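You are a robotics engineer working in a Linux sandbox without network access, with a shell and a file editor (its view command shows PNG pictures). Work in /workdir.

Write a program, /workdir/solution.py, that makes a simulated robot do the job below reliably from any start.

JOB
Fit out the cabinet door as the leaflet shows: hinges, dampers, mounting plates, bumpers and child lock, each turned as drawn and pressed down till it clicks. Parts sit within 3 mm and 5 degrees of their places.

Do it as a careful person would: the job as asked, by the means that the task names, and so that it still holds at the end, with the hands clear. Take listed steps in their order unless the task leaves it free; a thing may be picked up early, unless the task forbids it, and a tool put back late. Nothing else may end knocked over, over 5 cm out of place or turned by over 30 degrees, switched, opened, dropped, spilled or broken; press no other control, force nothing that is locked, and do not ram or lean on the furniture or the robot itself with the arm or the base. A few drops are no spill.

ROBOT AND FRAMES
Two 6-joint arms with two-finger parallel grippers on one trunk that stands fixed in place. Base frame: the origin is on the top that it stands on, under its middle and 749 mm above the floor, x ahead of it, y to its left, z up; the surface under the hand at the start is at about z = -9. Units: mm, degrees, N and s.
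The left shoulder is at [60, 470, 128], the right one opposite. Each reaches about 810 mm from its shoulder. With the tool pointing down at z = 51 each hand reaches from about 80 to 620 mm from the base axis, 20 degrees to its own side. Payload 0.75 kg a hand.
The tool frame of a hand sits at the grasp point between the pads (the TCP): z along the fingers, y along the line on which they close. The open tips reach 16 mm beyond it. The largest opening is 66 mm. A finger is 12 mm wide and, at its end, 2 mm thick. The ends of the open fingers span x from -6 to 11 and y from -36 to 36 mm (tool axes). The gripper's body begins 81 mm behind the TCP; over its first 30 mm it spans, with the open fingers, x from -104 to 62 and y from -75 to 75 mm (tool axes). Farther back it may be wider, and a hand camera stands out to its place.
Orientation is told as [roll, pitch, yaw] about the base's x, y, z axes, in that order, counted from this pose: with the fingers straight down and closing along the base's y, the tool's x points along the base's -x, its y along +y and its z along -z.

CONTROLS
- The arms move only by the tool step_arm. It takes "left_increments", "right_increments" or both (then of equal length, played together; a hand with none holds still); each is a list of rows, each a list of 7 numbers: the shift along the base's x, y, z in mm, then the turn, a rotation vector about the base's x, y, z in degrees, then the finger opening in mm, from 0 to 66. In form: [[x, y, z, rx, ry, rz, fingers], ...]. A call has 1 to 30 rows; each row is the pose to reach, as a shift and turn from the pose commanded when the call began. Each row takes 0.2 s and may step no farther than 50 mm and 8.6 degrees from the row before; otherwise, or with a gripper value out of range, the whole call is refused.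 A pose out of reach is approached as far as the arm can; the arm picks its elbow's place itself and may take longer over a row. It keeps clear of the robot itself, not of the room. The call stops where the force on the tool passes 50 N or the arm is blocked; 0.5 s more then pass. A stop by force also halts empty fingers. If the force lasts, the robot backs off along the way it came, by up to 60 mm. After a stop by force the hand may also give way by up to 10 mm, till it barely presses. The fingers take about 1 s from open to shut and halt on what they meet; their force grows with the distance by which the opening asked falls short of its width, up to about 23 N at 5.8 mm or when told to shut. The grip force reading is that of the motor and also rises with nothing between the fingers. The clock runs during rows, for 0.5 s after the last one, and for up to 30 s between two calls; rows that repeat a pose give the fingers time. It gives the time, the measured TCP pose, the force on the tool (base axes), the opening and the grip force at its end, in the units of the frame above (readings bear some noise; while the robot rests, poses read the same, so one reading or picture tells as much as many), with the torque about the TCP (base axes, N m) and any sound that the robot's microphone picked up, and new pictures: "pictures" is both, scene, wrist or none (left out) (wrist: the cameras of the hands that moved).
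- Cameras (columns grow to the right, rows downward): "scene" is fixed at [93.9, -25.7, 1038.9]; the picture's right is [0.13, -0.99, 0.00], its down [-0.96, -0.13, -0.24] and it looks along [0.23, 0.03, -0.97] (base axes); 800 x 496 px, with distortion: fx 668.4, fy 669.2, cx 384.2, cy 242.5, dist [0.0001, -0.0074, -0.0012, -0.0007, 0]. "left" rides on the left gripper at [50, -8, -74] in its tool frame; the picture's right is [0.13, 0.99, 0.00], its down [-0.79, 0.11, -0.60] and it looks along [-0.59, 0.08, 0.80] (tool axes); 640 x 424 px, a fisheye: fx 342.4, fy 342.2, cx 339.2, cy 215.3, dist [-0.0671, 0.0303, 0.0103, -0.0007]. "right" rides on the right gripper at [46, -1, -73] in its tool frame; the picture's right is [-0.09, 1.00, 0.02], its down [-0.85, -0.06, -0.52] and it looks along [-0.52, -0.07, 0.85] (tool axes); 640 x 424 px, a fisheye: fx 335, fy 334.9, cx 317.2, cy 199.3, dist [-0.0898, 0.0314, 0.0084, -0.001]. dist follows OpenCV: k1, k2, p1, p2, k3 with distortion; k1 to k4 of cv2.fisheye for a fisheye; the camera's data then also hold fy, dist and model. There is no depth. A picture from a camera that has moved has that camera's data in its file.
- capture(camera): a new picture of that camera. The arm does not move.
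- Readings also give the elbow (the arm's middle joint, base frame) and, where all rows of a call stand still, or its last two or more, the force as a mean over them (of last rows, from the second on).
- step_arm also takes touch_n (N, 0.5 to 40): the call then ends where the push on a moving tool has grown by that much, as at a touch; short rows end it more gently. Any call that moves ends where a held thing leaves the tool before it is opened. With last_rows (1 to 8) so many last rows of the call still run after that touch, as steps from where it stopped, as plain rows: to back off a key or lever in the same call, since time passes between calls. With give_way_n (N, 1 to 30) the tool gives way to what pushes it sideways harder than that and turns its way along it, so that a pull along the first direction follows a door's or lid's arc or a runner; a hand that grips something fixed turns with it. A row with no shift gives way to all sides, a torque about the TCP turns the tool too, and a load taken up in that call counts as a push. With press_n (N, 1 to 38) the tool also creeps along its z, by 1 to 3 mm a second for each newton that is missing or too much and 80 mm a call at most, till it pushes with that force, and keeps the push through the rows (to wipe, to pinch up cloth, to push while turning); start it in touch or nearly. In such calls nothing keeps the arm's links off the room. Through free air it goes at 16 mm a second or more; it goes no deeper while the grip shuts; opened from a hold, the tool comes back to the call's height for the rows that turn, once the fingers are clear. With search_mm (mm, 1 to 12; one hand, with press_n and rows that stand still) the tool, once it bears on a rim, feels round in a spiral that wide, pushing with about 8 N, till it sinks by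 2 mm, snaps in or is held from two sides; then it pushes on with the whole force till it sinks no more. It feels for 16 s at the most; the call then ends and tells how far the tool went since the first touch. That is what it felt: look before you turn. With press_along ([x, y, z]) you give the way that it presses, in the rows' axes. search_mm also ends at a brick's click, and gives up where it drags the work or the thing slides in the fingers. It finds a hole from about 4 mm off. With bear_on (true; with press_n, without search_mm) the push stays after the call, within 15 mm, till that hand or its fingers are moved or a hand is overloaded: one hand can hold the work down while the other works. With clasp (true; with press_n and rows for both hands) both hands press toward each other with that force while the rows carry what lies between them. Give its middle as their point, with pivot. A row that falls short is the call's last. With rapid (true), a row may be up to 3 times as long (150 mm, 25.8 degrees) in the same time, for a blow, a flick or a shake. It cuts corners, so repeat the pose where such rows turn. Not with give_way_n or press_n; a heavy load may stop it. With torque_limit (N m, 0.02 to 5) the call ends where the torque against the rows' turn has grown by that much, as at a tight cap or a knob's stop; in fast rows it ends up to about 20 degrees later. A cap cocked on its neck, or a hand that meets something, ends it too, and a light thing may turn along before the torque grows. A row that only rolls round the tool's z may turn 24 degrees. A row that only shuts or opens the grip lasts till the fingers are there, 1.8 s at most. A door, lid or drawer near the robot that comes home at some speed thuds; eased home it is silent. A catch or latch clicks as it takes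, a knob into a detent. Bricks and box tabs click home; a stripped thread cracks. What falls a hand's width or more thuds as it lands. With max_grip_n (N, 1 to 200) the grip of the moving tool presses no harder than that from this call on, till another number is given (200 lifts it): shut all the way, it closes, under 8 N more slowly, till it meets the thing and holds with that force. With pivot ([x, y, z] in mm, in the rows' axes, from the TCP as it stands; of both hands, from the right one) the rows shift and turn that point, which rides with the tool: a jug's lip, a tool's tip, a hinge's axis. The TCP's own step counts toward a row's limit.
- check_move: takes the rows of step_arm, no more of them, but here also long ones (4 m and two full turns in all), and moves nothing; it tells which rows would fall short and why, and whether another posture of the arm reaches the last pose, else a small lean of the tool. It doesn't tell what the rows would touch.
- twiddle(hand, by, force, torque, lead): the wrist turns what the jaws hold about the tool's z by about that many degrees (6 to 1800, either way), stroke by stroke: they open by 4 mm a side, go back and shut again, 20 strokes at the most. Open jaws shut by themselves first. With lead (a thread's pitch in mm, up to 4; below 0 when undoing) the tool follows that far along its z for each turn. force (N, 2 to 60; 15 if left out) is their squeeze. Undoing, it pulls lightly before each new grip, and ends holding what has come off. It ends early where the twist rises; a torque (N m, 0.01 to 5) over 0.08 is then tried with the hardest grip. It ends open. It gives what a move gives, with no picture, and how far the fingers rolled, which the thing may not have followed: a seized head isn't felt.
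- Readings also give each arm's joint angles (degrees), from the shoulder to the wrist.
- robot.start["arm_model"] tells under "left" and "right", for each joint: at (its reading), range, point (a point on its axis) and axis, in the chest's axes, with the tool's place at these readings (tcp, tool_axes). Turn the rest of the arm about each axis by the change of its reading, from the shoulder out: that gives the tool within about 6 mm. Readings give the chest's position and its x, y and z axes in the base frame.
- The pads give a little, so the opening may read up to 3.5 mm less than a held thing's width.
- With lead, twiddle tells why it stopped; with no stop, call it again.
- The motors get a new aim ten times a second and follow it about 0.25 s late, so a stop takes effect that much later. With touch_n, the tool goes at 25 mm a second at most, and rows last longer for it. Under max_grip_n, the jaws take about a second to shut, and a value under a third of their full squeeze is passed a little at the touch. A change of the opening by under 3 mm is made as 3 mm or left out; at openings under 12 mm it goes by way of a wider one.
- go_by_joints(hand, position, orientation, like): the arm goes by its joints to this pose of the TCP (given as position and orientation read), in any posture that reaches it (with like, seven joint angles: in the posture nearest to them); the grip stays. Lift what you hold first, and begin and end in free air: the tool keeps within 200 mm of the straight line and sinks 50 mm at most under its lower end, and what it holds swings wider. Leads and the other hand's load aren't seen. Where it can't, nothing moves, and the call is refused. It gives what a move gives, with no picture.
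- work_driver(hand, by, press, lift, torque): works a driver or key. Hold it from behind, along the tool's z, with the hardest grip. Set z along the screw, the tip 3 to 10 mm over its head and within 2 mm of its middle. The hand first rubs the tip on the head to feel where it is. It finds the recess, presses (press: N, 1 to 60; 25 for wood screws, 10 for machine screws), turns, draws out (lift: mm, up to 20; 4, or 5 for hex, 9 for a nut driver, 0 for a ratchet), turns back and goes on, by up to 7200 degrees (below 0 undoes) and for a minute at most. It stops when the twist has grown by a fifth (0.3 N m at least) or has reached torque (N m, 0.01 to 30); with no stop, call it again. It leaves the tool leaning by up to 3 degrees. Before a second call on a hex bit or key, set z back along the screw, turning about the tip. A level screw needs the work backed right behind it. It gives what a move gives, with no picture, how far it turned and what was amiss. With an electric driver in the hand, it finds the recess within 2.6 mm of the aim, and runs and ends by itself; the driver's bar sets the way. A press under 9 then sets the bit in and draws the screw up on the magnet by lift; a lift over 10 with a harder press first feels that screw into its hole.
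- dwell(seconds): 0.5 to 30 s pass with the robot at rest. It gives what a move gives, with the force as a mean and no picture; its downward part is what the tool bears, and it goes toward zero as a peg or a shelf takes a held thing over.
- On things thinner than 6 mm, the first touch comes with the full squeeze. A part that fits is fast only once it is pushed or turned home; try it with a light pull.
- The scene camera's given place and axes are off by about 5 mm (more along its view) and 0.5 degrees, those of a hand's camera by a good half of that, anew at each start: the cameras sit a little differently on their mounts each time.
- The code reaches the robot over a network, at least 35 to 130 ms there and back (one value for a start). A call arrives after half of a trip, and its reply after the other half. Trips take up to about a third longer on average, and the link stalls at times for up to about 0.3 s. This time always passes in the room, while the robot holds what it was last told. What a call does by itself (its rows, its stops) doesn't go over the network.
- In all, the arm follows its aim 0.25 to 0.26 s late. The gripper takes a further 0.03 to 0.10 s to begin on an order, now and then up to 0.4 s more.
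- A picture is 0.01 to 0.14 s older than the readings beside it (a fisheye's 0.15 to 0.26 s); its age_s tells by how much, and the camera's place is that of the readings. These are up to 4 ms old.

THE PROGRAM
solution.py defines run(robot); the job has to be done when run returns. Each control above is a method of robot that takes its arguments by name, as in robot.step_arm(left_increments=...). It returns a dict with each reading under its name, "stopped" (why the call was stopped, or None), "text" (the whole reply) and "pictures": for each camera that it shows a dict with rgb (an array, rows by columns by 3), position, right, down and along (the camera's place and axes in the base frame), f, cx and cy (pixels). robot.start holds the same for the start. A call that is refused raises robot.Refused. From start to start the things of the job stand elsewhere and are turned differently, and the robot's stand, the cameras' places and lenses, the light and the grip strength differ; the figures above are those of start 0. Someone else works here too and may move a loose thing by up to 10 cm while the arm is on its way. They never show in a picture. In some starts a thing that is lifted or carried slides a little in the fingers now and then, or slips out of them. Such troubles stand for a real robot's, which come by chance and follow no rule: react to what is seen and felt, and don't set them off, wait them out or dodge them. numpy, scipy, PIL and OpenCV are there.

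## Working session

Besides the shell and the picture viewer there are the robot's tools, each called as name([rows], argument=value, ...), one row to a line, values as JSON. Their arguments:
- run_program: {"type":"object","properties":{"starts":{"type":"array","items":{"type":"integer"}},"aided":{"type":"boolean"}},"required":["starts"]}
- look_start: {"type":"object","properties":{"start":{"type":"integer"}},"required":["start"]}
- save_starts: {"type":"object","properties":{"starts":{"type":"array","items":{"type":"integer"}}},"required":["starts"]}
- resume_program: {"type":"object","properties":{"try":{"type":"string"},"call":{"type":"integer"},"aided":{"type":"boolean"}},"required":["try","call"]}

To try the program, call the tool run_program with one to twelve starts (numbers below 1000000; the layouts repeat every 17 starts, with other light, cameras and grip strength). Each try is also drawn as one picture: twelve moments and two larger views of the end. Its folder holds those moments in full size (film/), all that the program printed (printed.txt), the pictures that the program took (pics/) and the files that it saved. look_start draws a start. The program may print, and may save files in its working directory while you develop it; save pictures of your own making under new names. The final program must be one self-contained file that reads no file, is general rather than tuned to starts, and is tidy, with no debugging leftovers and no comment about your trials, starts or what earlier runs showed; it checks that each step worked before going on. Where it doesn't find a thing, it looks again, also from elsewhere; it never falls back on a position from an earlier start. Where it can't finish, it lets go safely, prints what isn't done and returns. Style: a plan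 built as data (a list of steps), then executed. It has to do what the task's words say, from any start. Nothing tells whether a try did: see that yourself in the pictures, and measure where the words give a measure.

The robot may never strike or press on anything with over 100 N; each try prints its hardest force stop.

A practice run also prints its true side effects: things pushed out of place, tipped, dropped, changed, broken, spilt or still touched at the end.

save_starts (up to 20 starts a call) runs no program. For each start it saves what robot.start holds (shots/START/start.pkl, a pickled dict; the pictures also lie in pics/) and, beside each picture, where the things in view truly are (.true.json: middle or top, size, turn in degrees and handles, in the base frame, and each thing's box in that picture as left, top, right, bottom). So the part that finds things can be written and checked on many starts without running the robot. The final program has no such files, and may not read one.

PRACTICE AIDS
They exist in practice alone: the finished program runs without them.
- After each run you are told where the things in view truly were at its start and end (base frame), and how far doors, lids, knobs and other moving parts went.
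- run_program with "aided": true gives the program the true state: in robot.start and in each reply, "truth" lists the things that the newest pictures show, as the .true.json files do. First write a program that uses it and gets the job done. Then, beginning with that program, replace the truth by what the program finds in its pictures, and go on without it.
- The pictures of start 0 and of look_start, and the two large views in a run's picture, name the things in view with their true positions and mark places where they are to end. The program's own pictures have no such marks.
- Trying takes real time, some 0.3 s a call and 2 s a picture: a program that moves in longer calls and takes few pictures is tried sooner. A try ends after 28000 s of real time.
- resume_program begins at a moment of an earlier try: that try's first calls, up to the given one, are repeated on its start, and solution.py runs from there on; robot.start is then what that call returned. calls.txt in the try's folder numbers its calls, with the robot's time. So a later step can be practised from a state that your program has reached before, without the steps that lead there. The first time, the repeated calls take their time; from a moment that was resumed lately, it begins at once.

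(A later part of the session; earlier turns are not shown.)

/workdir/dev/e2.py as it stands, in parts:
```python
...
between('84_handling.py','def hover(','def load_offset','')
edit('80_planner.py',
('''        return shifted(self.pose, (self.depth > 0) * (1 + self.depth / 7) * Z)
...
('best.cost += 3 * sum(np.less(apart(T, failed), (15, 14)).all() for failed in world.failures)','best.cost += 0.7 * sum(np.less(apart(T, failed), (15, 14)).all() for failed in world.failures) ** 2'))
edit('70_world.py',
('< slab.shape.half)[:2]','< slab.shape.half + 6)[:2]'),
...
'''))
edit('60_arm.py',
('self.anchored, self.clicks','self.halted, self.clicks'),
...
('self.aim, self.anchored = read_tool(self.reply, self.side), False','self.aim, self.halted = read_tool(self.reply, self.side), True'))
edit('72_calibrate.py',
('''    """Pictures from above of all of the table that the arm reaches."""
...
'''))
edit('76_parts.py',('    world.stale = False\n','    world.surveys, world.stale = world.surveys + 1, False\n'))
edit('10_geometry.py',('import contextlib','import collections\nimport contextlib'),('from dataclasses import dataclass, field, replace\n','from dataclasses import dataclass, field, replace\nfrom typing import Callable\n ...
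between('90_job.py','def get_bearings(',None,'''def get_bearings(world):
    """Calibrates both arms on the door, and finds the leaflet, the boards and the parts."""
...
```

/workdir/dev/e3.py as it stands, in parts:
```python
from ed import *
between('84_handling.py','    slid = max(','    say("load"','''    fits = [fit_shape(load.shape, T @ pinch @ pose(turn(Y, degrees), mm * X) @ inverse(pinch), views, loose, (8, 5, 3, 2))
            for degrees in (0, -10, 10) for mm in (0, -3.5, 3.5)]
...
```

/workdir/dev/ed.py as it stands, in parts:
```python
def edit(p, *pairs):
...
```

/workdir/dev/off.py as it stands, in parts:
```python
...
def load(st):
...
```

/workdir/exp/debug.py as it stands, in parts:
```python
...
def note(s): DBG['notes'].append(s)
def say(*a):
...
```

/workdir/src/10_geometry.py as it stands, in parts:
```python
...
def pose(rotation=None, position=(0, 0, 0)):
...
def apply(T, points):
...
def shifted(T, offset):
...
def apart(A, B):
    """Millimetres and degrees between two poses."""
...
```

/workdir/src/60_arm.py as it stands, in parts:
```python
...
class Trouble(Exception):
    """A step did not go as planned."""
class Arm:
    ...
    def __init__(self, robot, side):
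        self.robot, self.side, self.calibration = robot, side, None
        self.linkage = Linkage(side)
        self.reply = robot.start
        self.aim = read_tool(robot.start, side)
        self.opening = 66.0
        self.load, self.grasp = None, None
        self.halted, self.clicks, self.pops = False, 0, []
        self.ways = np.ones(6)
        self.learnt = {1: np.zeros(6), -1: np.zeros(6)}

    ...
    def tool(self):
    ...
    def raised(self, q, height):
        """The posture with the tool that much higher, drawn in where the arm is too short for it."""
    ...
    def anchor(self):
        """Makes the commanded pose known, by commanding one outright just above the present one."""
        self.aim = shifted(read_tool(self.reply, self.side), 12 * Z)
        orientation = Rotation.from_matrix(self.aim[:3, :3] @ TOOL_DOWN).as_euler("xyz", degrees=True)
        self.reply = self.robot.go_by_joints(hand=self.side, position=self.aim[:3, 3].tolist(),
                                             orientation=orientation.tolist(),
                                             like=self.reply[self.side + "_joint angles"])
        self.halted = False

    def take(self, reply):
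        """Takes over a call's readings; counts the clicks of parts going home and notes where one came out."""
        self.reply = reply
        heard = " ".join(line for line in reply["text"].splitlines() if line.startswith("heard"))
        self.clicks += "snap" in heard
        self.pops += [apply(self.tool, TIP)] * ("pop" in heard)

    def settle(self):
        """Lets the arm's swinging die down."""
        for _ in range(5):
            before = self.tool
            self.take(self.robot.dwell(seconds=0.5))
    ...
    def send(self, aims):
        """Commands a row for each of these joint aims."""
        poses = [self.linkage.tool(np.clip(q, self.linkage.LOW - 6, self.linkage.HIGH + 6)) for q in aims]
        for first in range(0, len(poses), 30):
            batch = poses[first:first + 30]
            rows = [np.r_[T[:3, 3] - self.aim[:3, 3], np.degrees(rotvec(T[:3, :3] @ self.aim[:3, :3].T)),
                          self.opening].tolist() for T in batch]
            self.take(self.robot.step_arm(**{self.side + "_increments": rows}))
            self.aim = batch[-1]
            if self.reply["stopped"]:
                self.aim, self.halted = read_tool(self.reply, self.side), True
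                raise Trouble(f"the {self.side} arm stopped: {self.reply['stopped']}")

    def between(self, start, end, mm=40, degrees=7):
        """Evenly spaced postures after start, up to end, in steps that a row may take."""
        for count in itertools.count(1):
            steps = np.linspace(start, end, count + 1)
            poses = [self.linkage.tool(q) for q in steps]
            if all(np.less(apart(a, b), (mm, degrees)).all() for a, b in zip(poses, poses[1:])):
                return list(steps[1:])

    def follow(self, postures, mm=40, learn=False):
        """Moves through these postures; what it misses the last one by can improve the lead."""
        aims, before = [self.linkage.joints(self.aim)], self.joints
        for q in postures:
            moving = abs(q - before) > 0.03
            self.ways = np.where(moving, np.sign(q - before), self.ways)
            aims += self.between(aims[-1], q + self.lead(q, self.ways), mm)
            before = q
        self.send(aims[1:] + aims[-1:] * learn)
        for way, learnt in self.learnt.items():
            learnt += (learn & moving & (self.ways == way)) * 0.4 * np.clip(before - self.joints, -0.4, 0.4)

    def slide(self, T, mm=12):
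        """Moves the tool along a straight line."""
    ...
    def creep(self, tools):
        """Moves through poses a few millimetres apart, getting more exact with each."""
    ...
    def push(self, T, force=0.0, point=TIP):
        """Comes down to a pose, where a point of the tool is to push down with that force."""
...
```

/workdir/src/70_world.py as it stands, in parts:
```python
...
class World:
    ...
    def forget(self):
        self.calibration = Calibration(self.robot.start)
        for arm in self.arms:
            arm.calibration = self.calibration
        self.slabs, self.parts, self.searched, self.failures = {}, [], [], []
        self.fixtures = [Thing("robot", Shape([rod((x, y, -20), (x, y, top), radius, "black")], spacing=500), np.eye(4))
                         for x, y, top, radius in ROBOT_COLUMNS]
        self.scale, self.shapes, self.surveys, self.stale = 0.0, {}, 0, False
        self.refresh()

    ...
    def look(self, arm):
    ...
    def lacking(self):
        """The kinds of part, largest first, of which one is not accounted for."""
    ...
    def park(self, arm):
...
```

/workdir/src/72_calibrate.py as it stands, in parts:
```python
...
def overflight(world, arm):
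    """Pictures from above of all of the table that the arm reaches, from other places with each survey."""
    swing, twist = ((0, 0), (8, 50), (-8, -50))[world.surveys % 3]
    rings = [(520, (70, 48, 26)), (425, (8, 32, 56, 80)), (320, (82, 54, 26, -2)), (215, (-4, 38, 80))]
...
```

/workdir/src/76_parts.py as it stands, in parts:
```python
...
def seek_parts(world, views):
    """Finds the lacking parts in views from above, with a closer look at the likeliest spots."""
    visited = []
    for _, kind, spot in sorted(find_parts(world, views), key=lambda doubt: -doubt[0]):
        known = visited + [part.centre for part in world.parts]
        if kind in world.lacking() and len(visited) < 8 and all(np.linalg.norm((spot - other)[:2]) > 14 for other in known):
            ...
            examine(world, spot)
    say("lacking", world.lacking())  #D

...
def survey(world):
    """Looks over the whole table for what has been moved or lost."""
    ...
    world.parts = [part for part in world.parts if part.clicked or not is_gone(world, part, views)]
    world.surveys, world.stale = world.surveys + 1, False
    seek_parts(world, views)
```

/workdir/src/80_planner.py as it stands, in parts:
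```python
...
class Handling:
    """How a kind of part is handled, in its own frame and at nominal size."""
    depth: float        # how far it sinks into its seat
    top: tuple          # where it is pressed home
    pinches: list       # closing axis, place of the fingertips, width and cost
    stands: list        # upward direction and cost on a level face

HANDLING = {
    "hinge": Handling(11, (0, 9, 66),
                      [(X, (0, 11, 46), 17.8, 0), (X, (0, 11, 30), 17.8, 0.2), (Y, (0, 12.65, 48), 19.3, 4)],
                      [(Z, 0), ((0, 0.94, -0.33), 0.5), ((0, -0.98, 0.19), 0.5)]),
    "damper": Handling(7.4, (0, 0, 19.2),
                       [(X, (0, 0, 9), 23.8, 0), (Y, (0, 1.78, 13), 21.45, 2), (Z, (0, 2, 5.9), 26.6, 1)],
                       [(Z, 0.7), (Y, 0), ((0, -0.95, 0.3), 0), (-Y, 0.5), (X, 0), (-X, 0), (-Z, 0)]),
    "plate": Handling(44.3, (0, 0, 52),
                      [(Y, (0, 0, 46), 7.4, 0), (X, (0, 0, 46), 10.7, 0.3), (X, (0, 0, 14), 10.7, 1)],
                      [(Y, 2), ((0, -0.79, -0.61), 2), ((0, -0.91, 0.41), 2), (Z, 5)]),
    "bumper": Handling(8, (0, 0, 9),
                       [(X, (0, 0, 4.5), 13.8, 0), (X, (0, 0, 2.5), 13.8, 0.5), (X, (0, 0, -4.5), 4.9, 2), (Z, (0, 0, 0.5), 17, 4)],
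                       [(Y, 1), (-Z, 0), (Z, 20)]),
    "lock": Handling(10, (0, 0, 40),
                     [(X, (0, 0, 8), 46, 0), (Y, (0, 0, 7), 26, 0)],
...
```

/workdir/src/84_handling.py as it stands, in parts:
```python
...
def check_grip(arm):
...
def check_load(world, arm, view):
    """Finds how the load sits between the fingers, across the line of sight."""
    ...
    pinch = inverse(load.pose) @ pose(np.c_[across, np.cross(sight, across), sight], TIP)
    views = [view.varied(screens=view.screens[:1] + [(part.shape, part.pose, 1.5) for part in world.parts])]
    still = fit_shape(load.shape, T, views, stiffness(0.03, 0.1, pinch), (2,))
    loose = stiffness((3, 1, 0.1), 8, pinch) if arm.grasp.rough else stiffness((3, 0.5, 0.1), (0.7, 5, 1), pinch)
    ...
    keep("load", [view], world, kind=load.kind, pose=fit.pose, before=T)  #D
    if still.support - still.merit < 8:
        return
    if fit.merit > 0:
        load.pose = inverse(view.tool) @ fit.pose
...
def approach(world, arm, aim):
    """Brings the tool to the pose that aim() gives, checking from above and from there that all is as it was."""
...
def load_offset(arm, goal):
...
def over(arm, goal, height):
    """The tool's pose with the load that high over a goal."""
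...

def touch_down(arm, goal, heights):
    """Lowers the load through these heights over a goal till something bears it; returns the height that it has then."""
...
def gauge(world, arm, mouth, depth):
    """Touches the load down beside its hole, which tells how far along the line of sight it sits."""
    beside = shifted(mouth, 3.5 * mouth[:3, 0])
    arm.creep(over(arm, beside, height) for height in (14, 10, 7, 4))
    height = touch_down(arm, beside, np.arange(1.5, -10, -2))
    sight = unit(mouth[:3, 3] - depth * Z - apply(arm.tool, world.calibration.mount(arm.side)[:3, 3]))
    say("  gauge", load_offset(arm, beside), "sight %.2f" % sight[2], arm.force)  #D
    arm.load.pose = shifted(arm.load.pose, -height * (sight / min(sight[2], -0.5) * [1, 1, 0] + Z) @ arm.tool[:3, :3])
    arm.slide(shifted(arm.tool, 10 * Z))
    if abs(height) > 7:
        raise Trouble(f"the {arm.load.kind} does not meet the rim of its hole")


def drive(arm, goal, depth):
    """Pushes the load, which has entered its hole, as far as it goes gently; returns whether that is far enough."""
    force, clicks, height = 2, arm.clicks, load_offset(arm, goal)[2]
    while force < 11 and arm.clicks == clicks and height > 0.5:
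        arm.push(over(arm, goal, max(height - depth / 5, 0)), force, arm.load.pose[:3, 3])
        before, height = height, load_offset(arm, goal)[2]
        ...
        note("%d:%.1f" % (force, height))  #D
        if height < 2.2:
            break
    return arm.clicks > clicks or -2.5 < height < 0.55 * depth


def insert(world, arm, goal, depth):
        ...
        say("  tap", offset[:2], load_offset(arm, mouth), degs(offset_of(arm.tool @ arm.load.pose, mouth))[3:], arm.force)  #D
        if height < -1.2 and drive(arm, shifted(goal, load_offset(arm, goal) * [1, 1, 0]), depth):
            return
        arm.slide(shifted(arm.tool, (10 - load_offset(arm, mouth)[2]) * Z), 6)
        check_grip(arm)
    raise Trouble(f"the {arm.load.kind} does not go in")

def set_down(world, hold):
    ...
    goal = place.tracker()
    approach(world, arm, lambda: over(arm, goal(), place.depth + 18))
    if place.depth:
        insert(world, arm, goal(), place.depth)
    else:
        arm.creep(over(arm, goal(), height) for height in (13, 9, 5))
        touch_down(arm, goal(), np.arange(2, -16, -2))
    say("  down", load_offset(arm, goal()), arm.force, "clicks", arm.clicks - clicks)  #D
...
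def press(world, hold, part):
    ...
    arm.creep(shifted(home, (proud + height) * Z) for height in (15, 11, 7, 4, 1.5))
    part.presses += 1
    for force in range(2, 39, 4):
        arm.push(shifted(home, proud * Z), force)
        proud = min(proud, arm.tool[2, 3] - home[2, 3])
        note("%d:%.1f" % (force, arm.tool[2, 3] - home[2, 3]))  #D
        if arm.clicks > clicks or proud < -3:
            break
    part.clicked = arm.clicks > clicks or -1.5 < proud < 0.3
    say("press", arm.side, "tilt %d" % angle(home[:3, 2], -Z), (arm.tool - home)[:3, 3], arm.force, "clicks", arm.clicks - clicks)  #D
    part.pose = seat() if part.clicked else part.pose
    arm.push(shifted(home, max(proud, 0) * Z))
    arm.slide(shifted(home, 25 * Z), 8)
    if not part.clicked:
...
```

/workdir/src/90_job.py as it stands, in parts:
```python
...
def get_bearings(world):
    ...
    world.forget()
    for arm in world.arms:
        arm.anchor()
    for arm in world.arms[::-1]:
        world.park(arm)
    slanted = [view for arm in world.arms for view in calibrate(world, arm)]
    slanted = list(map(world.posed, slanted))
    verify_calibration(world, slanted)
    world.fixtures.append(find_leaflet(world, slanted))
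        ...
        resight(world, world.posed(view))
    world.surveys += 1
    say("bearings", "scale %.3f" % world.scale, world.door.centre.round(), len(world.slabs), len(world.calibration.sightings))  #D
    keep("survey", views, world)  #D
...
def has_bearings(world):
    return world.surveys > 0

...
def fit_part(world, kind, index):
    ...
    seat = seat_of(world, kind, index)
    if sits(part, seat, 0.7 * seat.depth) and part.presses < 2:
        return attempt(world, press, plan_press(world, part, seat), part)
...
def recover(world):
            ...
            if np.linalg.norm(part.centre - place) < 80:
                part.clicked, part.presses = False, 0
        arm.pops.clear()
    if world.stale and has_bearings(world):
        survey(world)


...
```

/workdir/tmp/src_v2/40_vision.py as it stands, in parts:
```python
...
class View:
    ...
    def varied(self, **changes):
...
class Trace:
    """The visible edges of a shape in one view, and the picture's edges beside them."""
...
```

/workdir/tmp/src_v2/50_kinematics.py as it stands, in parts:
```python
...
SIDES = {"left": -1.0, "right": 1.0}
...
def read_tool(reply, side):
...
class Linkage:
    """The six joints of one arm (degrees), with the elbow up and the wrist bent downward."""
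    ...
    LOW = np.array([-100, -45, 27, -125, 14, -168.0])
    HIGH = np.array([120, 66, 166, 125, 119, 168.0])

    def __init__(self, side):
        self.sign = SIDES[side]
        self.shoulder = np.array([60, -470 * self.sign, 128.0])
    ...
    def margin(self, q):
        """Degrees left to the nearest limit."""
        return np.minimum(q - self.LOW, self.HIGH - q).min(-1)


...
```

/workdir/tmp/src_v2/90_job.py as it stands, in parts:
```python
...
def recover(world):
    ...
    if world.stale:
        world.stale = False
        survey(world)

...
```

```bash
cd /workdir/dev && export OMP_NUM_THREADS=1 OPENBLAS_NUM_THREADS=1 && cat off.py | head -70; cat lib.py | head -70; cat dry.py; cat g1.py
```

```text
from lib import *
exec(open('/workdir/exp/common.py').read())
np.set_printoptions(precision=2, suppress=True, linewidth=170)
class Fake: pass
def replay_world(D):
    r=Fake(); r.start=D['start']; w=World(r); w.travel=lambda *a,**k:None
    return w
def replay_cal(D):
    w=replay_world(D); V={}
    for a in w.arms:
        it=iter(D['cal'][a.side]); w.look=lambda arm:w.posed(unpack(next(it)))
        V[a.side]=calibrate(w,a)
    return w,V
def report(w,D):
    c=w.calibration; E=np.array([c._error(x)@x.information@c._error(x) for x in c.sightings]); t=[t for t in D['truth'] if 'bored' in t['name']][0]
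    print(E.round().astype(int),'scale %.4f/%.4f'%(c['scale'][0],sum(t['size'][:2])/530),'table',c['table'],t['foot_top_z'][0],c[w.name_of(w.door)]-(t['centre'][:2]+[t['yaw']]))
FILES={int(f.split('start')[1].split('/')[0]):f for f in sorted(glob.glob('/workdir/runs/01[234]_start*/data.pkl'))}
def load(st):
    D=pickle.load(open(FILES[st],'rb')); w=replay_world(D); cal_restore(w,pickle.load(open(f"/workdir/tmp/cal_{start_key(D['start'])}.pkl",'rb'))[0])
    td=[t for t in D['truth'] if 'bored' in t['name']][0]; w.fix=w.door.pose@inverse(pose(turn(Z,td['yaw']),td['centre'][:2]+[td['foot_top_z'][0]]))
    V={h:[w.posed(unpack(d)) for d in D['over'][h]] for h in SIDES}
    return D,w,V
def load2(st):
    D=pickle.load(open(FILES[st],'rb')); w=replay_world(D); S,LP,LS=pickle.load(open(f"/workdir/tmp/cal2_{st}.pkl",'rb')); cal_restore(w,S)
    w.fixtures.append(Thing('leaflet',Shape([Solid(LS,'white')],spacing=500),LP))
    td=[t for t in D['truth'] if 'bored' in t['name']][0]
    A=[np.array(td['centre'][:2])]; B=[w.door.pose[:2,3]]
    for t in D['truth']:
        if 'board' in t['name']: A.append(np.array(t['centre'][:2])); B.append(min((s.pose[:2,3] for s in w.slabs.values()),key=lambda p:np.linalg.norm(p-A[-1])))
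    A=np.array(A)@[1,1j];B=np.array(B)@[1,1j]; r=((B-B.mean())*(A-A.mean()).conj()).sum(); r/=abs(r); d=B.mean()-r*A.mean()
    w.fix=pose(turn(Z,np.degrees(np.angle(r))),(d.real,d.imag,w.table-td['foot_top_z'][0]))
    return D,w,[w.posed(unpack(d)) for h in SIDES for d in D['over'][h]]
def layout(st):
    L=pickle.load(open('/workdir/tmp/layouts.pkl','rb'))[st]; w=replay_world(L); cal_restore(w,L['S'])
    w.fixtures.append(Thing('leaflet',Shape([Solid(L['LS'],'white')],spacing=500),L['LP']))
    w.parts=[Thing(k,w.shapes[k],T) for k,T in L['parts']]
    return w
import glob, pickle, json, time, sys
for _f in sorted(glob.glob('/workdir/src/*.py')) + ['/workdir/exp/debug.py']:
    exec(compile(open(_f).read(), _f, 'exec'))
from vw import sheet
np.set_printoptions(precision=2, suppress=True, linewidth=170)
def snap(run, i): return pickle.load(open(f'/workdir/runs/{run}/snap{i:03d}.pkl', 'rb'))
def campose(c): 
    return pose(Rotation.from_matrix(np.array([c['right'], c['down'], c['along']]).T).as_matrix(), c['position'])
def ortho(v, T, x, y, res=2):
    U, V = np.meshgrid(np.arange(x[0], x[1], 1 / res), np.arange(y[1], y[0], -1 / res))
    uv = v.project(apply(T, np.stack([U, V, 0 * U], -1))).astype(np.float32)
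    return cv2.remap(v.rgb, uv, None, cv2.INTER_CUBIC)
def overlay(v, items, n=400, around=None, half=None, gamma=.7):
    P = []
    for sh, T in items:
        idx, pts, c = sh.outline(apply(inverse(T), v.eye)); W = apply(T, pts); P.append(v.project(W[v.sees(W)]))
    if around is None:
        A = v.project(apply(items[0][1], items[0][0].corners))
        around = (A.min(0) + A.max(0)) / 2; half = half or (A.max(0) - A.min(0)).max() * .62
    k = n / (2 * half); M = np.array([[k, 0, n / 2 - k * around[0]], [0, k, n / 2 - k * around[1]]])
    im = cv2.warpAffine(v.rgb, M, (n, n), flags=cv2.INTER_CUBIC); im = (255 * (im / 255.) ** gamma).astype(np.uint8)
    for p, col in zip(P, [(0, 255, 0), (0, 200, 255), (255, 255, 0), (255, 0, 255)] * 9):
        for q in p @ M[:, :2].T + M[:, 2]: cv2.circle(im, tuple(int(a) for a in (q * 16).round()), 8, col, -1, cv2.LINE_AA, 4)
    return im
def full(v, items, n=640): return overlay(v, items, n, (320, 212), 320)[int(n * 108 / 640):int(n * 532 / 640)]
def toolpose(st, h): return pose(Rotation.from_euler('xyz', st[h + '_orientation'], degrees=True).as_matrix() @ np.diag([-1., 1, -1]), st[h + '_position'])
def grid(im, x, y, res, step=10):
    for a in range(int(np.ceil(x[0] / step)) * step, x[1], step): cv2.line(im, (int((a - x[0]) * res), 0), (int((a - x[0]) * res), 9999), (0, 255, 0) if a == 0 else (90, 140, 90), 1)
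    for a in range(int(np.ceil(y[0] / step)) * step, y[1], step): cv2.line(im, (0, int((y[1] - a) * res)), (9999, int((y[1] - a) * res)), (0, 255, 0) if a == 0 else (90, 140, 90), 1)
    return im
from kk import *
class Dry:
    """perfect kinematic robot that checks row sizes"""
    def __init__(s,w): s.w=w; s.start=w.robot.start; s.bad=0
    def step_arm(s,**kw):
        (k,rows),=kw.items(); side=k.split('_')[0]; a=[a for a in s.w.arms if a.side==side][0]
        R=np.array([[0]*7]+rows); d=np.linalg.norm(np.diff(R[:,:3],axis=0),axis=1); r=Rotation.from_rotvec(np.radians(R[:,3:6])); g=np.degrees((r[1:]*r[:-1].inv()).magnitude()); e=np.linalg.norm(np.diff(R[:,3:6],axis=0),axis=1)
        if d.max()>50 or g.max()>8.6: print('BAD row',d.argmax()+1,d.max(),g.argmax()+1,g.max(),a.joints); s.bad+=1
        elif e.max()>8.6: print('rotvec diff',e.argmax()+1,e.max().round(1))
        T=pose(r[-1].as_matrix()@a.aim[:3,:3],a.aim[:3,3]+R[-1,:3]); q=a.linkage.joints(T); T=a.linkage.tool(q-a.lead(q,a.ways))
        return {**a.reply,side+'_position':T[:3,3],side+'_orientation':Rotation.from_matrix(T[:3,:3]@TOOL_DOWN).as_euler('xyz',degrees=True),'text':'','stopped':None,side+'_finger_gap':rows[-1][6]}
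def dry(w):
    d=Dry(w); w.robot=d
    for a in w.arms: a.robot=d
    w.look=lambda arm:arm.joints
    return d
if __name__=='__main__':
    D,w,V=kload(kf('019_start134',844)); dry(w)
    for s in (0,1,2):
        w.surveys=s
        for a in w.arms:
            print(s,a.side,np.array(overflight(w,a))[-4:].round().tolist())
from off import *
def show(h):
    T=h.place.pose@h.grasp.pose
    return '%s t%d%s o%.0f c%.1f'%('SEAT' if h.place.final else 'HOLDER' if h.place.depth else '(%d,%d)up%s'%(*h.place.pose[:2,3],''.join('%+d'%round(x) for x in h.place.pose[2,:3])),angle(T[:3,2],-Z),'^' if T[2,0]>.1 else 'v' if T[2,0]<-.1 else '',(h.opening-h.grasp.width)/2,h.cost)
if __name__=='__main__':
  for st in (map(int,sys.argv[1:]) if sys.argv[1:] else FILES):
    w=layout(st); print('L%d'%(st%17))
    for kind,seats in SEATS.items():
        P=[p for p in w.parts if p.kind==kind]; S=[w.door.pose@pose(None,np.multiply(s,w.scale)) for s in seats]
        P=min(itertools.permutations(P),key=lambda P:sum(np.linalg.norm(p.centre-s[:3,3])**2 for p,s in zip(P,S)))
        for p,T in zip(P,S):
            w.parts.remove(p); t0=time.time()
            try:
                seat=Place(T,0,HANDLING[kind].depth*w.scale,w.door,True); M=plan_moves(w,p,seat); hard=not M or M[0][0].cost>4
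                if hard: M=plan_moves(w,p,seat,extra=rough_grasps(w,p))
                if hard or len(M)>3 or max(h.cost for m in M for h in m)>3 or kind=='plate' and M[0][1].cost>1.5: print('  ',kind,'%.0fs'%(time.time()-t0),' | '.join('%s%.0f %s > %s'%(a.arm.side[0].upper()+'~'*a.grasp.rough,a.grasp.width,show(a) if i==0 else show(a).split(' ',1)[1],show(b)) for i,(a,b) in enumerate(M)),flush=True)
            except Trouble as e: print('  ',kind,'%.0fs'%(time.time()-t0),e)
            p.pose=T; w.fitted.append(p)
```

```bash
cd /workdir && ./lg 019_start135 1,40 200 | cut -c1-200; for r in 019_start122 019_start126 019_start127 019_start131 019_start137 019_start134; do echo $r; grep -h ' down ' runs/$r/log.txt | grep '{' | sed 's/  */ /g; s/\[ /[/g' | cut -c1-150; done
```

```text
 0 0 ===== find the door and its parts 
 86 58 verify 0.90 0.89 0.87 0.88 0.86 0.89 0.90 0.90 
 86 58 verify 0.90 0.89 0.93 0.90 0.91 0.92 0.89 0.94 
 192 144 bearings scale 0.990 [329 81 12.] 3 60 
 247 157 examine [292 -322 7.] bumper 4 1 0.65/36 up [0 0 -1.] 
 272 171 examine [304 226 7.] bumper 4 1 0.54/19 up [0 1 -0.] 
 272 171 lacking [] 
 272 171 ===== fit the first hinge 
 300 186 examine [408 -121 21.] hinge 4 2 0.61/184 up [-0.7 -0.7 0 ] off [-0.7 1.8 -0.1 3 -2.4 -8.8] 
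 300 186 plan R~13 (408,-148)up-1-1+0 t0 o7 c1.6 > (355,82)up+0-1+0 t45^ o7 c2.4 | L18 t39v o7 c1.0 > SEAT t39^ o7 c0.8 
 331 193 pick 0.60/47 [0 0.1 0 0.1 0.3 -0.2] 
 339 200 at [0.8 -0.4 -1 0.1 0 0.1] [1.9 1.5 3 ] 
 340 201 shut [0.9 -0.3 -0.7 0 0 0.1] [1.1 -1.1 2.2] gap 12.2/13.4 
 344 204 load 0.31/-8 0.61/54 [0 -0.3 0 2.2 0 3 ] gap 12.2 
 344 204 release R~13 > (357,82)up+0-1+0 t45^ o7 c2.4 | L18 t39v o7 c1.0 > SEAT t39^ o7 c0.8 
 357 208 load 0.61/55 0.61/55 still gap 12.2 
 360 211 load 0.57/47 0.57/47 still gap 12.2 
 367 218 down [0.3 0.6 0.3] [-5.6 -5.8 5.1] clicks 0 
 399 235 examine [373 338 52.] hinge 4 1 0.62/129 up [0 0 1.] off [0.4 0.1 0.3 0.1 0 0.1] 
 399 235 plan L18 (370,338)up+0+0+1 t19^ o7 c0.3 > SEAT t19^ o7 c0.3 
 414 242 pick 0.67/34 [0 0.2 0 -0.1 0 0.1] 
 421 249 at [-1.1 0.4 -0.4 -0.2 0 0.1] [0 -0.3 3.7] 
 423 250 shut [-0.8 -0.5 0.2 -0.2 -0.1 -0.3] [-1.9 -1 3.6] gap 16.9/17.6 
 426 253 load 0.63/25 0.63/25 still gap 16.9 
 426 253 release L18 > SEAT t19^ o7 c0.3 
 438 257 load 0.61/23 0.61/23 still gap 16.9 
 443 261 load 0.63/25 0.63/25 still gap 16.9 
 452 269 gauge [2 -1.6 -0.3] sight -0.99 [5.9 -6.4 9.3] 
 460 276 tap [0 0.] [-0.3 -1.6 -1.5] [0.4 0.1 -0.1] [1.7 -1.2 6.5] 
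 471 286 tap [0 0.] [0.8 0.1 -1.6] [0 0.1 0 ] [0.5 -1.6 3.6] {6:9.2 10:8.9 14:8.1}
 483 296 tap [-0.5 0 ] [0.5 0.7 -2 ] [0 0.2 -0.1] [-1.7 1.6 3.2] {6:8.8 10:8.6 14:8.3}
 495 306 tap [-0.5 0 ] [-0.1 0.1 -2.9] [-0.1 0.1 0 ] [1.7 -2.1 4.7] {6:8.9 10:8.9 14:8.2}
 506 316 tap [-1 0.] [-1.2 0.2 -3.1] [-0.2 0 0.1] [-0.8 -0.6 2.3] {6:7.7 10:7.2 14:7.2}
 518 326 tap [0.2 -0.8] [-0.1 -0.8 -4 ] [-0.2 0 -0.2] [-1.6 2.3 2.8] {6:7.2 10:7.1 14:6.7}
 522 329 down [-0.3 -5 4.7] [6.9 -9.1 14.1] clicks 0 {6:6.0 10:5.5 14:4.7}
 556 347 examine [417 -19 53.] hinge 4 2 0.00/0 up [0 0 1.] off [-0.2 1.6 27.2 0.2 -1.6 -179.1] 
 556 347 TROUBLE the hinge is not where it was 
 602 362 examine [330 83 39.] hinge 4 1 0.59/151 up [0 -1 0.2] off [0.1 0.1 0.8 -0.6 0.9 -0.5] 
 602 362 plan L18 (356,82)up+0-1+0 t39v o7 c1.1 > SEAT t39^ o7 c0.8 
 613 369 pick 0.71/52 [-0.1 0 0 -0.5 0.3 0.1] 
019_start122
 379 240 down [-0.2 0. 1.2] [0.8 1.3 6.4] clicks 0 {2:1.2}
 580 371 down [-0.9 -0.1 1.2] [-0.2 1.3 2.4] clicks 0 {2:1.2}
 920 612 down [0.2 2.7 0.2] [-0.4 -0.6 8.6] clicks 0 {6:5.9 10:5.9 10:0.2}
1159 757 down [-0.4 -0.2 0.7] [-0.1 1.3 4.3] clicks 0 {2:0.7}
1288 843 down [-0.7 -0.9 1.5] [2.8 2.7 5.5] clicks 0 {2:24.7 2:11.4 2:1.5}
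1425 931 down [0.3 1.6 1.7] [2.2 -0.7 9.6] clicks 0 {2:28.1 2:18.0 2:5.9 2:1.7}
1569 1039 down [-0.3 0.9 1.9] [0.4 -3.2 3.5] clicks 0 {2:4.1 2:1.9}
1777 1175 down [-0.2 -0.1 1.1] [0.5 -1.2 4.4] clicks 0 {2:1.1}
1967 1316 down [-0.8 -0.1 1.3] [0.4 0.8 4. ] clicks 0 {2:3.4 2:1.3}
019_start126
 435 279 down [-0.7 0.5 1.4] [1. 0.3 4.2] clicks 0 {2:3.0 2:1.4}
 562 365 down [-0.3 -0.5 1.4] [1.4 0.6 3.8] clicks 0 {2:3.6 2:1.4}
 758 505 down [-0.9 0. 0.7] [2.3 -1.1 3.2] clicks 0 {2:0.7}
 888 594 down [-0.4 -0.5 0.8] [-5.1 -4.9 1. ] clicks 0 {2:0.8}
1014 681 down [0.5 0.8 1.8] [2.2 -0.9 10.6] clicks 0 {2:29.5 2:17.7 2:6.9 2:1.8}
1134 766 down [-0.5 0.5 2. ] [0.7 0.1 6.9] clicks 0 {2:30.2 2:19.4 2:7.0 2:2.0}
1329 897 down [-0.3 0.1 1.7] [1.2 -1.8 3.2] clicks 0 {2:1.7}
2024 1355 down [-0.2 0.1 1.3] [1.8 -3.2 3.3] clicks 0 {2:1.3}
2148 1442 down [-0.4 -0.1 1.1] [2.9 2.7 3.9] clicks 0 {2:1.1}
019_start127
 578 364 down [-0.8 -0.7 1.8] [0.3 0.8 2.1] clicks 0 {2:1.8}
 721 459 down [-0.3 0.2 1.2] [-0.7 5.3 2.8] clicks 0 {2:1.2}
 971 624 down [-0.5 0.6 3.3] [0.3 -1.7 12.5] clicks 0 {2:3.6 6:3.5 10:3.5 14:3.3}
1218 766 down [0.2 0.4 1.7] [-0.6 -1. 2.3] clicks 0 {2:1.7}
1389 860 down [-0.6 -1.2 1.2] [-2.4 -3.9 12.9] clicks 1 {2:31.9 2:22.0 2:16.2 2:11.2 2:3.3 6:2.9 10:2.5 <heard: snap> 10:1.2}
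1477 917 down [0. 0.6 1.8] [2.8 -8.4 10.7] clicks 0 {2:24.1 2:8.7 2:1.8}
1671 1053 down [0.4 0.6 1.4] [-2. 2.6 5.5] clicks 0 {2:3.0 2:1.4}
1904 1198 down [0.4 -0.1 2. ] [-0.6 -0.4 4.3] clicks 0 {2:2.0}
2138 1350 down [-0.8 -0. 1.4] [1.7 2. 7.3] clicks 0 {6:1.4}
019_start131
 513 321 down [0. 0.8 1.9] [1.8 -1. 2.3] clicks 0 {2:5.5 2:1.9}
 646 407 down [0.2 -0.4 1.3] [-5. -5.4 3.3] clicks 0 {2:1.3}
 896 611 down [-0. 0.8 0.8] [0.9 -1.6 2.3] clicks 0 {2:0.8}
1029 701 down [-0.4 -0.4 0. ] [2.3 3.7 4.3] clicks 0 {6:6.2 6:0.0}
1169 799 down [-0. 0.1 1.6] [3.8 -1.8 8.1] clicks 0 {2:31.0 2:20.2 2:9.7 2:1.6}
1309 895 down [0.4 0.9 4.1] [-3.4 -5.2 12.6] clicks 0 {2:26.4 2:13.2 2:4.5 6:4.4 10:4.2 14:4.1}
1444 987 down [-0.1 -0. 1.8] [-0.7 0.4 6.2] clicks 0 {2:1.8}
3421 2259 down [-0.3 0.3 1.2] [0.4 0.9 5.3] clicks 0 {2:2.2 2:1.2}
3543 2357 down [-0.8 -1.4 1.6] [-1.8 -4.2 2.5] clicks 0 {2:4.4 2:1.6}
019_start137
 356 232 down [-0.9 -1.3 0. ] [2.2 3.6 3.5] clicks 1 {<heard: snap> 2:0.0}
 433 290 down [-0.2 0.2 2. ] [-1.7 2.1 1. ] clicks 0 {2:2.0}
 732 512 down [-0.4 -0.5 0.6] [1.7 1. 7.7] clicks 0 {2:0.6}
019_start134
 692 448 down [-0.3 -0.1 1.6] [1.6 -0.6 2.5] clicks 0 {2:5.8 2:1.6}
 895 584 down [-0.7 0. 1. ] [2.4 3.6 5.5] clicks 0 {2:3.4 2:1.0}
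1201 786 down [0.2 0.3 2.2] [-0.2 -1. 3. ] clicks 0 {2:2.2}
```

```bash
cd /workdir && for r in 019_start122 019_start126 019_start127 019_start131 019_start137 019_start134; do echo $r; grep -h ' press ' runs/$r/log.txt | sed 's/\b[dlr] [01]\.[0-9][0-9]\/-\?[0-9]* [0-9.]* \?//g; s/  */ /g; s/\[ /[/g; s/<heard: snap>/*/; s/ clicks//' | cut -c1-170; done
```

```text
019_start122
 432 268 press left tilt 0 [-0.2 0.4 0.9] [-1.5 0.7 8. ] 1 {2:1.8 * 6:0.9}
 617 399 press left tilt 0 [-1. 1.8 0.9] [0.6 0.1 7.9] 1 {2:1.8 * 6:0.9}
 987 646 press right tilt 20 [-1.2 -0.3 -1.1] [-0.8 -6.3 12.6] 1 {2:0.3 6:-0.1 * 10:-1.1}
1208 787 press left tilt 30 [0.5 0.2 -0. ] [-0.4 -1.1 14.3] 1 {2:1.2 6:0.8 * 10:-0.0}
1345 874 press left tilt 0 [0.6 0.2 0.8] [-0.5 0.6 26.9] 1 {2:1.9 6:1.9 10:1.8 14:1.8 18:1.7 22:1.6 * 26:0.8}
1472 962 press left tilt 0 [-0.1 0.1 0.8] [5.1 -4.7 24.6] 1 {2:2.0 6:1.9 10:1.9 14:1.9 18:1.4 * 22:0.8}
1620 1073 press right tilt 0 [-0.8 -0.6 -0.1] [1.5 3.2 11.2] 1 {2:0.8 * 6:-0.1}
1813 1203 press right tilt 0 [-0.4 -0.3 0. ] [-4.4 -5.3 2.1] 1 {* 2:0.0}
2014 1347 press right tilt 0 [-0.5 0.1 0.1] [0.8 2.2 10.5] 1 {2:0.8 * 6:0.1}
019_start126
 482 307 press left tilt 0 [-0.4 0.1 0.4] [-2.8 2.1 12.2] 1 {2:1.4 6:1.2 * 10:0.4}
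 604 393 press right tilt 10 [0.3 -0.4 -0.2] [-2.7 -1.3 13. ] 1 {2:1.0 6:0.7 10:0.7 * 14:-0.2}
 805 538 press left tilt 19 [0.2 0.9 -0.2] [-0.6 -2.4 12.1] 1 {2:1.0 6:0.7 * 10:-0.2}
 930 624 press right tilt 19 [0.2 -1.6 -0.5] [3.1 5.4 14.2] 1 {2:0.8 6:0.4 10:0.2 * 14:-0.5}
1050 710 press left tilt 0 [-0.3 0.3 0.7] [-0.3 0.5 24.2] 1 {2:1.7 6:1.7 10:1.7 14:1.7 18:1.6 * 22:0.7}
1177 793 press right tilt 20 [-0.5 -0.6 -0.1] [-3.8 -4.8 6. ] 1 {2:1.1 * 6:-0.1}
1370 926 press left tilt 0 [-0.9 -0.4 0.3] [-0.9 -0.4 7.6] 1 {2:1.3 * 6:0.3}
2078 1388 press right tilt 0 [-0.3 -0.2 -0. ] [0.8 0.5 7. ] 1 {2:0.9 * 6:-0.0}
2207 1476 press left tilt 0 [-0.4 1.2 0.2] [0.9 -0.3 11.7] 1 {2:1.4 * 6:0.2}
019_start127
 633 398 press right tilt 9 [-1.5 -6.1 -0.3] [13.3 11.8 32.6] 0 {2:1.4 6:1.9 10:1.9 14:1.5 18:1.3 22:0.1 26:-0.0 30:-0.1 34:-0.3 38:-0.3}
 781 492 press right tilt 0 [-0.6 -0.3 0.1] [0. -2.1 25.8] 1 {2:1.4 6:1.3 10:1.2 14:1.1 18:0.5 22:0.5 * 26:0.1}
1039 661 press left tilt 19 [-0.7 2. 0.4] [-2.3 0.4 18.6] 1 {2:2.0 6:2.0 10:2.1 14:1.4 18:1.1 * 22:0.4}
1290 803 press left tilt 19 [-0.3 0.7 -0.4] [1.1 0.9 22.1] 1 {2:1.3 6:0.9 10:0.8 14:0.6 18:0.6 22:0.1 * 26:-0.4}
1526 947 press right tilt 0 [-0.5 0.3 0.7] [0. -1. 15.9] 1 {2:2.0 6:1.8 10:1.7 * 14:0.7}
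1710 1084 press left tilt 0 [-0.6 1.1 0.2] [-3.7 0.7 16.1] 1 {2:1.2 6:1.1 10:0.9 * 14:0.2}
1961 1231 press left tilt 0 [-0.2 0.4 0.4] [0. -2. 14.3] 1 {2:1.3 6:1.1 * 10:0.4}
2193 1386 press left tilt 0 [-0.4 1.2 0.6] [-1.3 1.5 26. ] 1 {2:1.5 6:1.4 10:1.4 14:1.4 18:1.4 22:1.3 * 26:0.6}
019_start131
 558 350 press left tilt 0 [-0.2 0.1 0.2] [-5.3 3.5 11. ] 1 {2:1.7 6:0.9 * 10:0.2}
 692 442 press right tilt 20 [-5.2 -4. -0. ] [14.6 13. 21.9] 1 {2:1.9 6:1.6 10:1.7 14:1.6 18:0.9 22:0.8 * 26:-0.0}
 941 642 press left tilt 19 [-0.5 0.1 -0.2] [2.1 -0.1 6.5] 1 {2:0.9 * 6:-0.2}
1077 731 press right tilt 20 [-1.6 0.9 0. ] [1. 0.1 5.7] 1 {* 2:0.0}
1216 831 press left tilt 0 [-0.4 0.7 0.2] [-6.7 6.3 22.9] 1 {2:1.9 6:1.7 10:1.7 14:1.6 18:1.4 22:1.2 * 26:0.2}
1355 930 press right tilt 30 [-3.2 -2.7 -0.2] [-2. -1.9 23.9] 1 {2:1.4 6:1.1 10:1.2 14:1.0 18:0.9 22:0.6 * 26:-0.2}
1484 1016 press left tilt 0 [-0.1 0.5 0.4] [-0.2 1.9 9.4] 1 {2:1.4 * 6:0.4}
3456 2287 press right tilt 0 [-0.3 -0.1 0.3] [4.8 5.1 8. ] 1 {* 2:0.3}
3590 2391 press left tilt 0 [-0.7 0.9 0.6] [-2.8 3.3 15.7] 1 {2:1.7 6:1.6 10:1.5 * 14:0.6}
019_start137
 478 317 press right tilt 0 [-0.4 -0.3 0.1] [-0.6 1.2 8.4] 1 {2:1.0 * 6:0.1}
 798 550 press left tilt 19 [-0.9 1.7 -0.5] [4.3 -8.8 34.7] 0 {2:0.7 6:0.6 10:0.4 14:0.3 18:0.0 22:-0.1 26:-0.2 30:-0.3 34:-0.3 38:-0.5}
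019_start134
 738 475 press left tilt 0 [0.4 -0.1 0.2] [2.6 -3. 10.8] 1 {2:1.2 * 6:0.2}
 946 615 press right tilt 10 [0.4 -1.5 -0.3] [-3.7 -2.6 11. ] 1 {2:1.2 6:0.4 * 10:-0.3}
1252 821 press left tilt 20 [-0.3 0.3 -0.2] [-2.1 3.3 26.9] 1 {2:0.8 6:0.7 10:0.6 14:0.6 18:0.6 22:0.5 * 26:-0.2}
```

```bash
cd /workdir && cp -r src tmp/src_v3 && cd dev && cat > e1.py <<'E'
from ed import *
edit('50_kinematics.py',
('HIGH = np.array([120, 66,','HIGH = np.array([89, 66,'),
('''    def __init__(self, side):
        self.sign''','''    FOOT_TOP, FOOT_BERTHS = -66.0, [((0, 0, 0), 152), ((-30, 0, -107), 202)]

    def __init__(self, side):
        self.sign'''),
('''        """Degrees left to the nearest limit."""
        return np.minimum(q - self.LOW, self.HIGH - q).min(-1)
''','''        """Degrees left to the nearest limit, or till a point of the tool comes too near the arm's own foot."""
        upper, fore = (Rotation.from_euler("Y", q[..., 1:2] + bend, degrees=True) for bend in (self.CRANK, q[..., 2:3]))
        hand = fore * Rotation.from_euler("ZYZ", q[..., 3:], degrees=True)
        wrist = upper.apply(self.UPPER * Z) + fore.apply(self.FORE * Z) - self.FOOT_TOP * Z
        rooms = [np.linalg.norm(np.maximum(wrist + hand.apply(point), (-np.inf, -np.inf, 0)), axis=-1) - berth
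                 for point, berth in self.FOOT_BERTHS]
        return np.minimum(np.minimum(q - self.LOW, self.HIGH - q).min(-1), np.min(rooms, axis=0) / 3)
'''))
edit('50_kinematics.py',('168.0])\n\n    FOOT_TOP','168.0])\n    FOOT_TOP'))
edit('60_arm.py',
('''        self.aim = read_tool(robot.start, side)
''','''        self.aim = self.goal = read_tool(robot.start, side)
'''),
('self.aim = shifted(read_tool(self.reply, self.side), 12 * Z)','self.aim = self.goal = self.linkage.tool(self.raised(self.joints, 12))'),
('''        self.halted = False

    def take''','''        self.halted = False

    def halt(self, reason):
        """Gives up a move, after which the commanded pose is no longer known."""
        self.aim, self.halted = read_tool(self.reply, self.side), True
        raise Trouble(f"the {self.side} arm stopped: {reason}")

    def check_arrival(self, mm):
        note("m%.0f" % apart(self.goal, read_tool(self.reply, self.side))[0]) if apart(self.goal, read_tool(self.reply, self.side))[0] > 0.6 * mm else 0  #D
        if np.greater(apart(self.goal, read_tool(self.reply, self.side)), (mm, 5)).any():
            self.halt("it does not get where it should")

    def take'''),
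('''        poses = [self.linkage.tool(np.clip(q, self.linkage.LOW - 6, self.linkage.HIGH + 6)) for q in aims]
        for first in range(0, len(poses), 30):
            batch = poses[first:first + 30]
''','''        for first in range(0, len(aims), 25):
            batch = [self.linkage.tool(q) for q in aims[first:first + 25]]
'''),
('''                self.aim, self.halted = read_tool(self.reply, self.side), True
                raise Trouble(f"the {self.side} arm stopped: {self.reply['stopped']}")
''','''                self.halt(self.reply["stopped"])
'''),
('steps = np.linspace(start, end, count + 1)','steps = np.linspace(start, np.clip(end, self.linkage.LOW - 6, self.linkage.HIGH + 6), count + 1)'),
('''        self.send(aims[1:] + aims[-1:] * learn)
''','''        self.goal = self.linkage.tool(before)
        self.send(aims[1:] + aims[-1:] * learn)
        self.check_arrival(10 if learn else 30)
'''))
edit('70_world.py',
('self.scale, self.shapes, self.surveys, self.stale = 0.0, {}, 0, False','self.scale, self.shapes, self.stale = 0.0, {}, False\n        self.surveys = []       # what each survey has left lacking'))
edit('72_calibrate.py',('[world.surveys % 3]','[len(world.surveys) % 3]'))
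edit('76_parts.py',
('''    world.surveys, world.stale = world.surveys + 1, False
''','''    world.stale = False
'''),
('''    visited = []
    for _, kind''','''    visited = []
    world.surveys.append(None)
    for _, kind'''),
('''    say("lacking"''','''    world.surveys[-1] = world.lacking()
    say("lacking"'''))
edit('90_job.py',
('''    for arm in world.arms:
        arm.anchor()
    for arm in world.arms[::-1]:
        world.park(arm)
''','''    for arm in world.arms[::-1]:
        world.park(arm)
    for arm in world.arms:
        arm.anchor()
'''),
('    world.surveys += 1\n',''),
('return world.surveys > 0','return bool(world.surveys)'),
('''    if world.stale and has_bearings(world):
        survey(world)
''','''    while has_bearings(world) and (world.stale or world.lacking() and world.surveys.count(world.lacking()) < 2):
        survey(world)
'''),
('part.clicked, part.presses = False, 0','part.clicked, part.presses = False, int(part.clicked)'),
('part.presses < 2:','part.presses < 3:'))
edit('80_planner.py',
('''    top: tuple          # where it is pressed home
''','''    top: tuple          # where it is pressed home
    aside: tuple        # a shift by which it comes down on the rim of its hole
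'''),
('Handling(11, (0, 9, 66),','Handling(11, (0, 9, 66), (3.5, 0, 0),'),
('Handling(7.4, (0, 0, 19.2),','Handling(7.4, (0, 0, 19.2), (0, -7, 0),'),
('Handling(44.3, (0, 0, 52),','Handling(44.3, (0, 0, 52), (3.5, 0, 0),'),
('Handling(8, (0, 0, 9),','Handling(8, (0, 0, 9), (3.5, 0, 0),'),
('Handling(10, (0, 0, 40),','Handling(10, (0, 0, 40), (3.5, 0, 0),'))
edit('84_handling.py',
('''    views = [view.varied(screens=view.screens[:1] + [(part.shape, part.pose, 1.5) for part in world.parts])]
''','''    bare = view.varied(screens=view.screens[:1])
    views = [bare.varied(screens=bare.screens + [(part.shape, part.pose, 1.5) for part in world.parts])]
    if Trace(load.shape, T, views[0], 0).weights.sum() < max(23, 0.85 * Trace(load.shape, T, bare, 0).weights.sum()):
        say("load hidden")  #D
        return
'''),
('''    if still.support - still.merit < 8:
        return
''',''),
('''def touch_down(arm, goal''','''def beside(arm, goal):
    """The load's pose next to a goal in a hole."""
    return goal @ pose(None, HANDLING[arm.load.kind].aside)


def touch_down(arm, goal'''),
('''    beside = shifted(mouth, 3.5 * mouth[:3, 0])
    arm.creep(over(arm, beside, height) for height in (14, 10, 7, 4))
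    height = touch_down(arm, beside, np.arange(1.5, -10, -2))
''','''    rim = beside(arm, mouth)
    arm.creep(over(arm, rim, height) for height in (14, 10, 7, 4))
    height = touch_down(arm, rim, np.arange(1.5, -10, -2))
'''),
('load_offset(arm, beside)','load_offset(arm, rim)'),
('''    arm.slide(shifted(arm.tool, 10 * Z))
    if abs(height) > 7:
        raise Trouble(f"the {arm.load.kind} does not meet the rim of its hole")
''','''    arm.slide(shifted(arm.tool, 10 * Z))
    if abs(height) > 7:
        raise Trouble(f"the {arm.load.kind} does not meet the rim of its hole")
    arm.slide(over(arm, mouth, 10), 3)
'''),
('''    while force < 11 and arm.clicks == clicks and height > 0.5:
''','''    while force < (11 if height < depth - 3 else 7) and arm.clicks == clicks and height > 2.2:
'''),
('''        if height < 2.2:
            break
    return arm.clicks > clicks or -2.5 < height < 0.55 * depth
''','''    astray = np.linalg.norm(load_offset(arm, goal)[:2])
    return arm.clicks > clicks or height > -2.5 and height + astray < 3 + depth / 4
'''),
('''        if height < -1.2 and drive(arm, shifted(goal, load_offset(arm, goal) * [1, 1, 0]), depth):
            return
        arm.slide(shifted(arm.tool, (10 - load_offset(arm, mouth)[2]) * Z), 6)
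        check_grip(arm)
''','''        sunk = height < -1.2
        if sunk and drive(arm, shifted(goal, load_offset(arm, goal) * [1, 1, 0]), depth):
            return
        arm.slide(shifted(arm.tool, (10 + 6 * sunk - load_offset(arm, mouth)[2]) * Z), 6)
        check_grip(arm)
        if sunk:
            check_load(world, arm, world.look(arm))
'''),
('''    approach(world, arm, lambda: over(arm, goal(), place.depth + 18))
    if place.depth:
''','''    approach(world, arm, lambda: over(arm, beside(arm, goal()) if place.depth else goal(), place.depth + 18))
    if place.depth:
'''),
('np.arange(2, -16, -2)','np.arange(2, -40, -2)'))
between('84_handling.py','    part.presses += 1','    say("press"','''    part.presses += 1
    landing, relief = arm.tool[:3, 3], np.zeros(3)
    for force in np.minimum(range(2, 62, 4), 46):
        arm.push(shifted(home, relief + proud * Z), force)
        proud = min(proud, arm.tool[2, 3] - home[2, 3])
        landing = arm.tool[:3, 3] if force < 8 else landing
        relief += np.clip(landing - arm.tool[:3, 3], -1.5, 1.5) * [1, 1, 0]
        note("%d:%.1f" % (force, arm.tool[2, 3] - home[2, 3]) + "(%.1f,%.1f)" % tuple((arm.tool[:3, 3] - landing)[:2]) * int(force > 20))  #D
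        if arm.clicks > clicks or proud < -3 or np.linalg.norm(arm.force) > 44:
            break
    part.clicked = arm.clicks > clicks or part.presses > 1 and -1.5 < proud < 0.3
''')
E
python3 e1.py && cd .. && ./build.sh dev && cd dev && export OMP_NUM_THREADS=1 OPENBLAS_NUM_THREADS=1 && python3 - <<'E'
from lib import *
d=pickle.load(open('/workdir/runs/020_start121/selfc.pkl','rb'))
import scipy; print(scipy.__version__)
for s in SIDES:
    L=Linkage(s); Q=np.array([q for a,q,t in d if a==s]); y=np.array(['body' in t for a,q,t in d if a==s]); m=L.margin(Q)
    print(m.shape,m[y].max(),(m[~y]<0).sum(),L.margin(Q[0]),m[0],L.margin(Q[:1]).shape)
t=time.time()
for i in range(1000): L.margin(Q[0])
print(time.time()-t)
E
```

```text
2311 solution.py
1.16.1
(700,) 32.62219376876101 47 [22.26] 22.256468576634177 (1,)
(700,) 24.61200699490803 35 [7.41] 7.414126860230311 (1,)
0.05052042007446289
```

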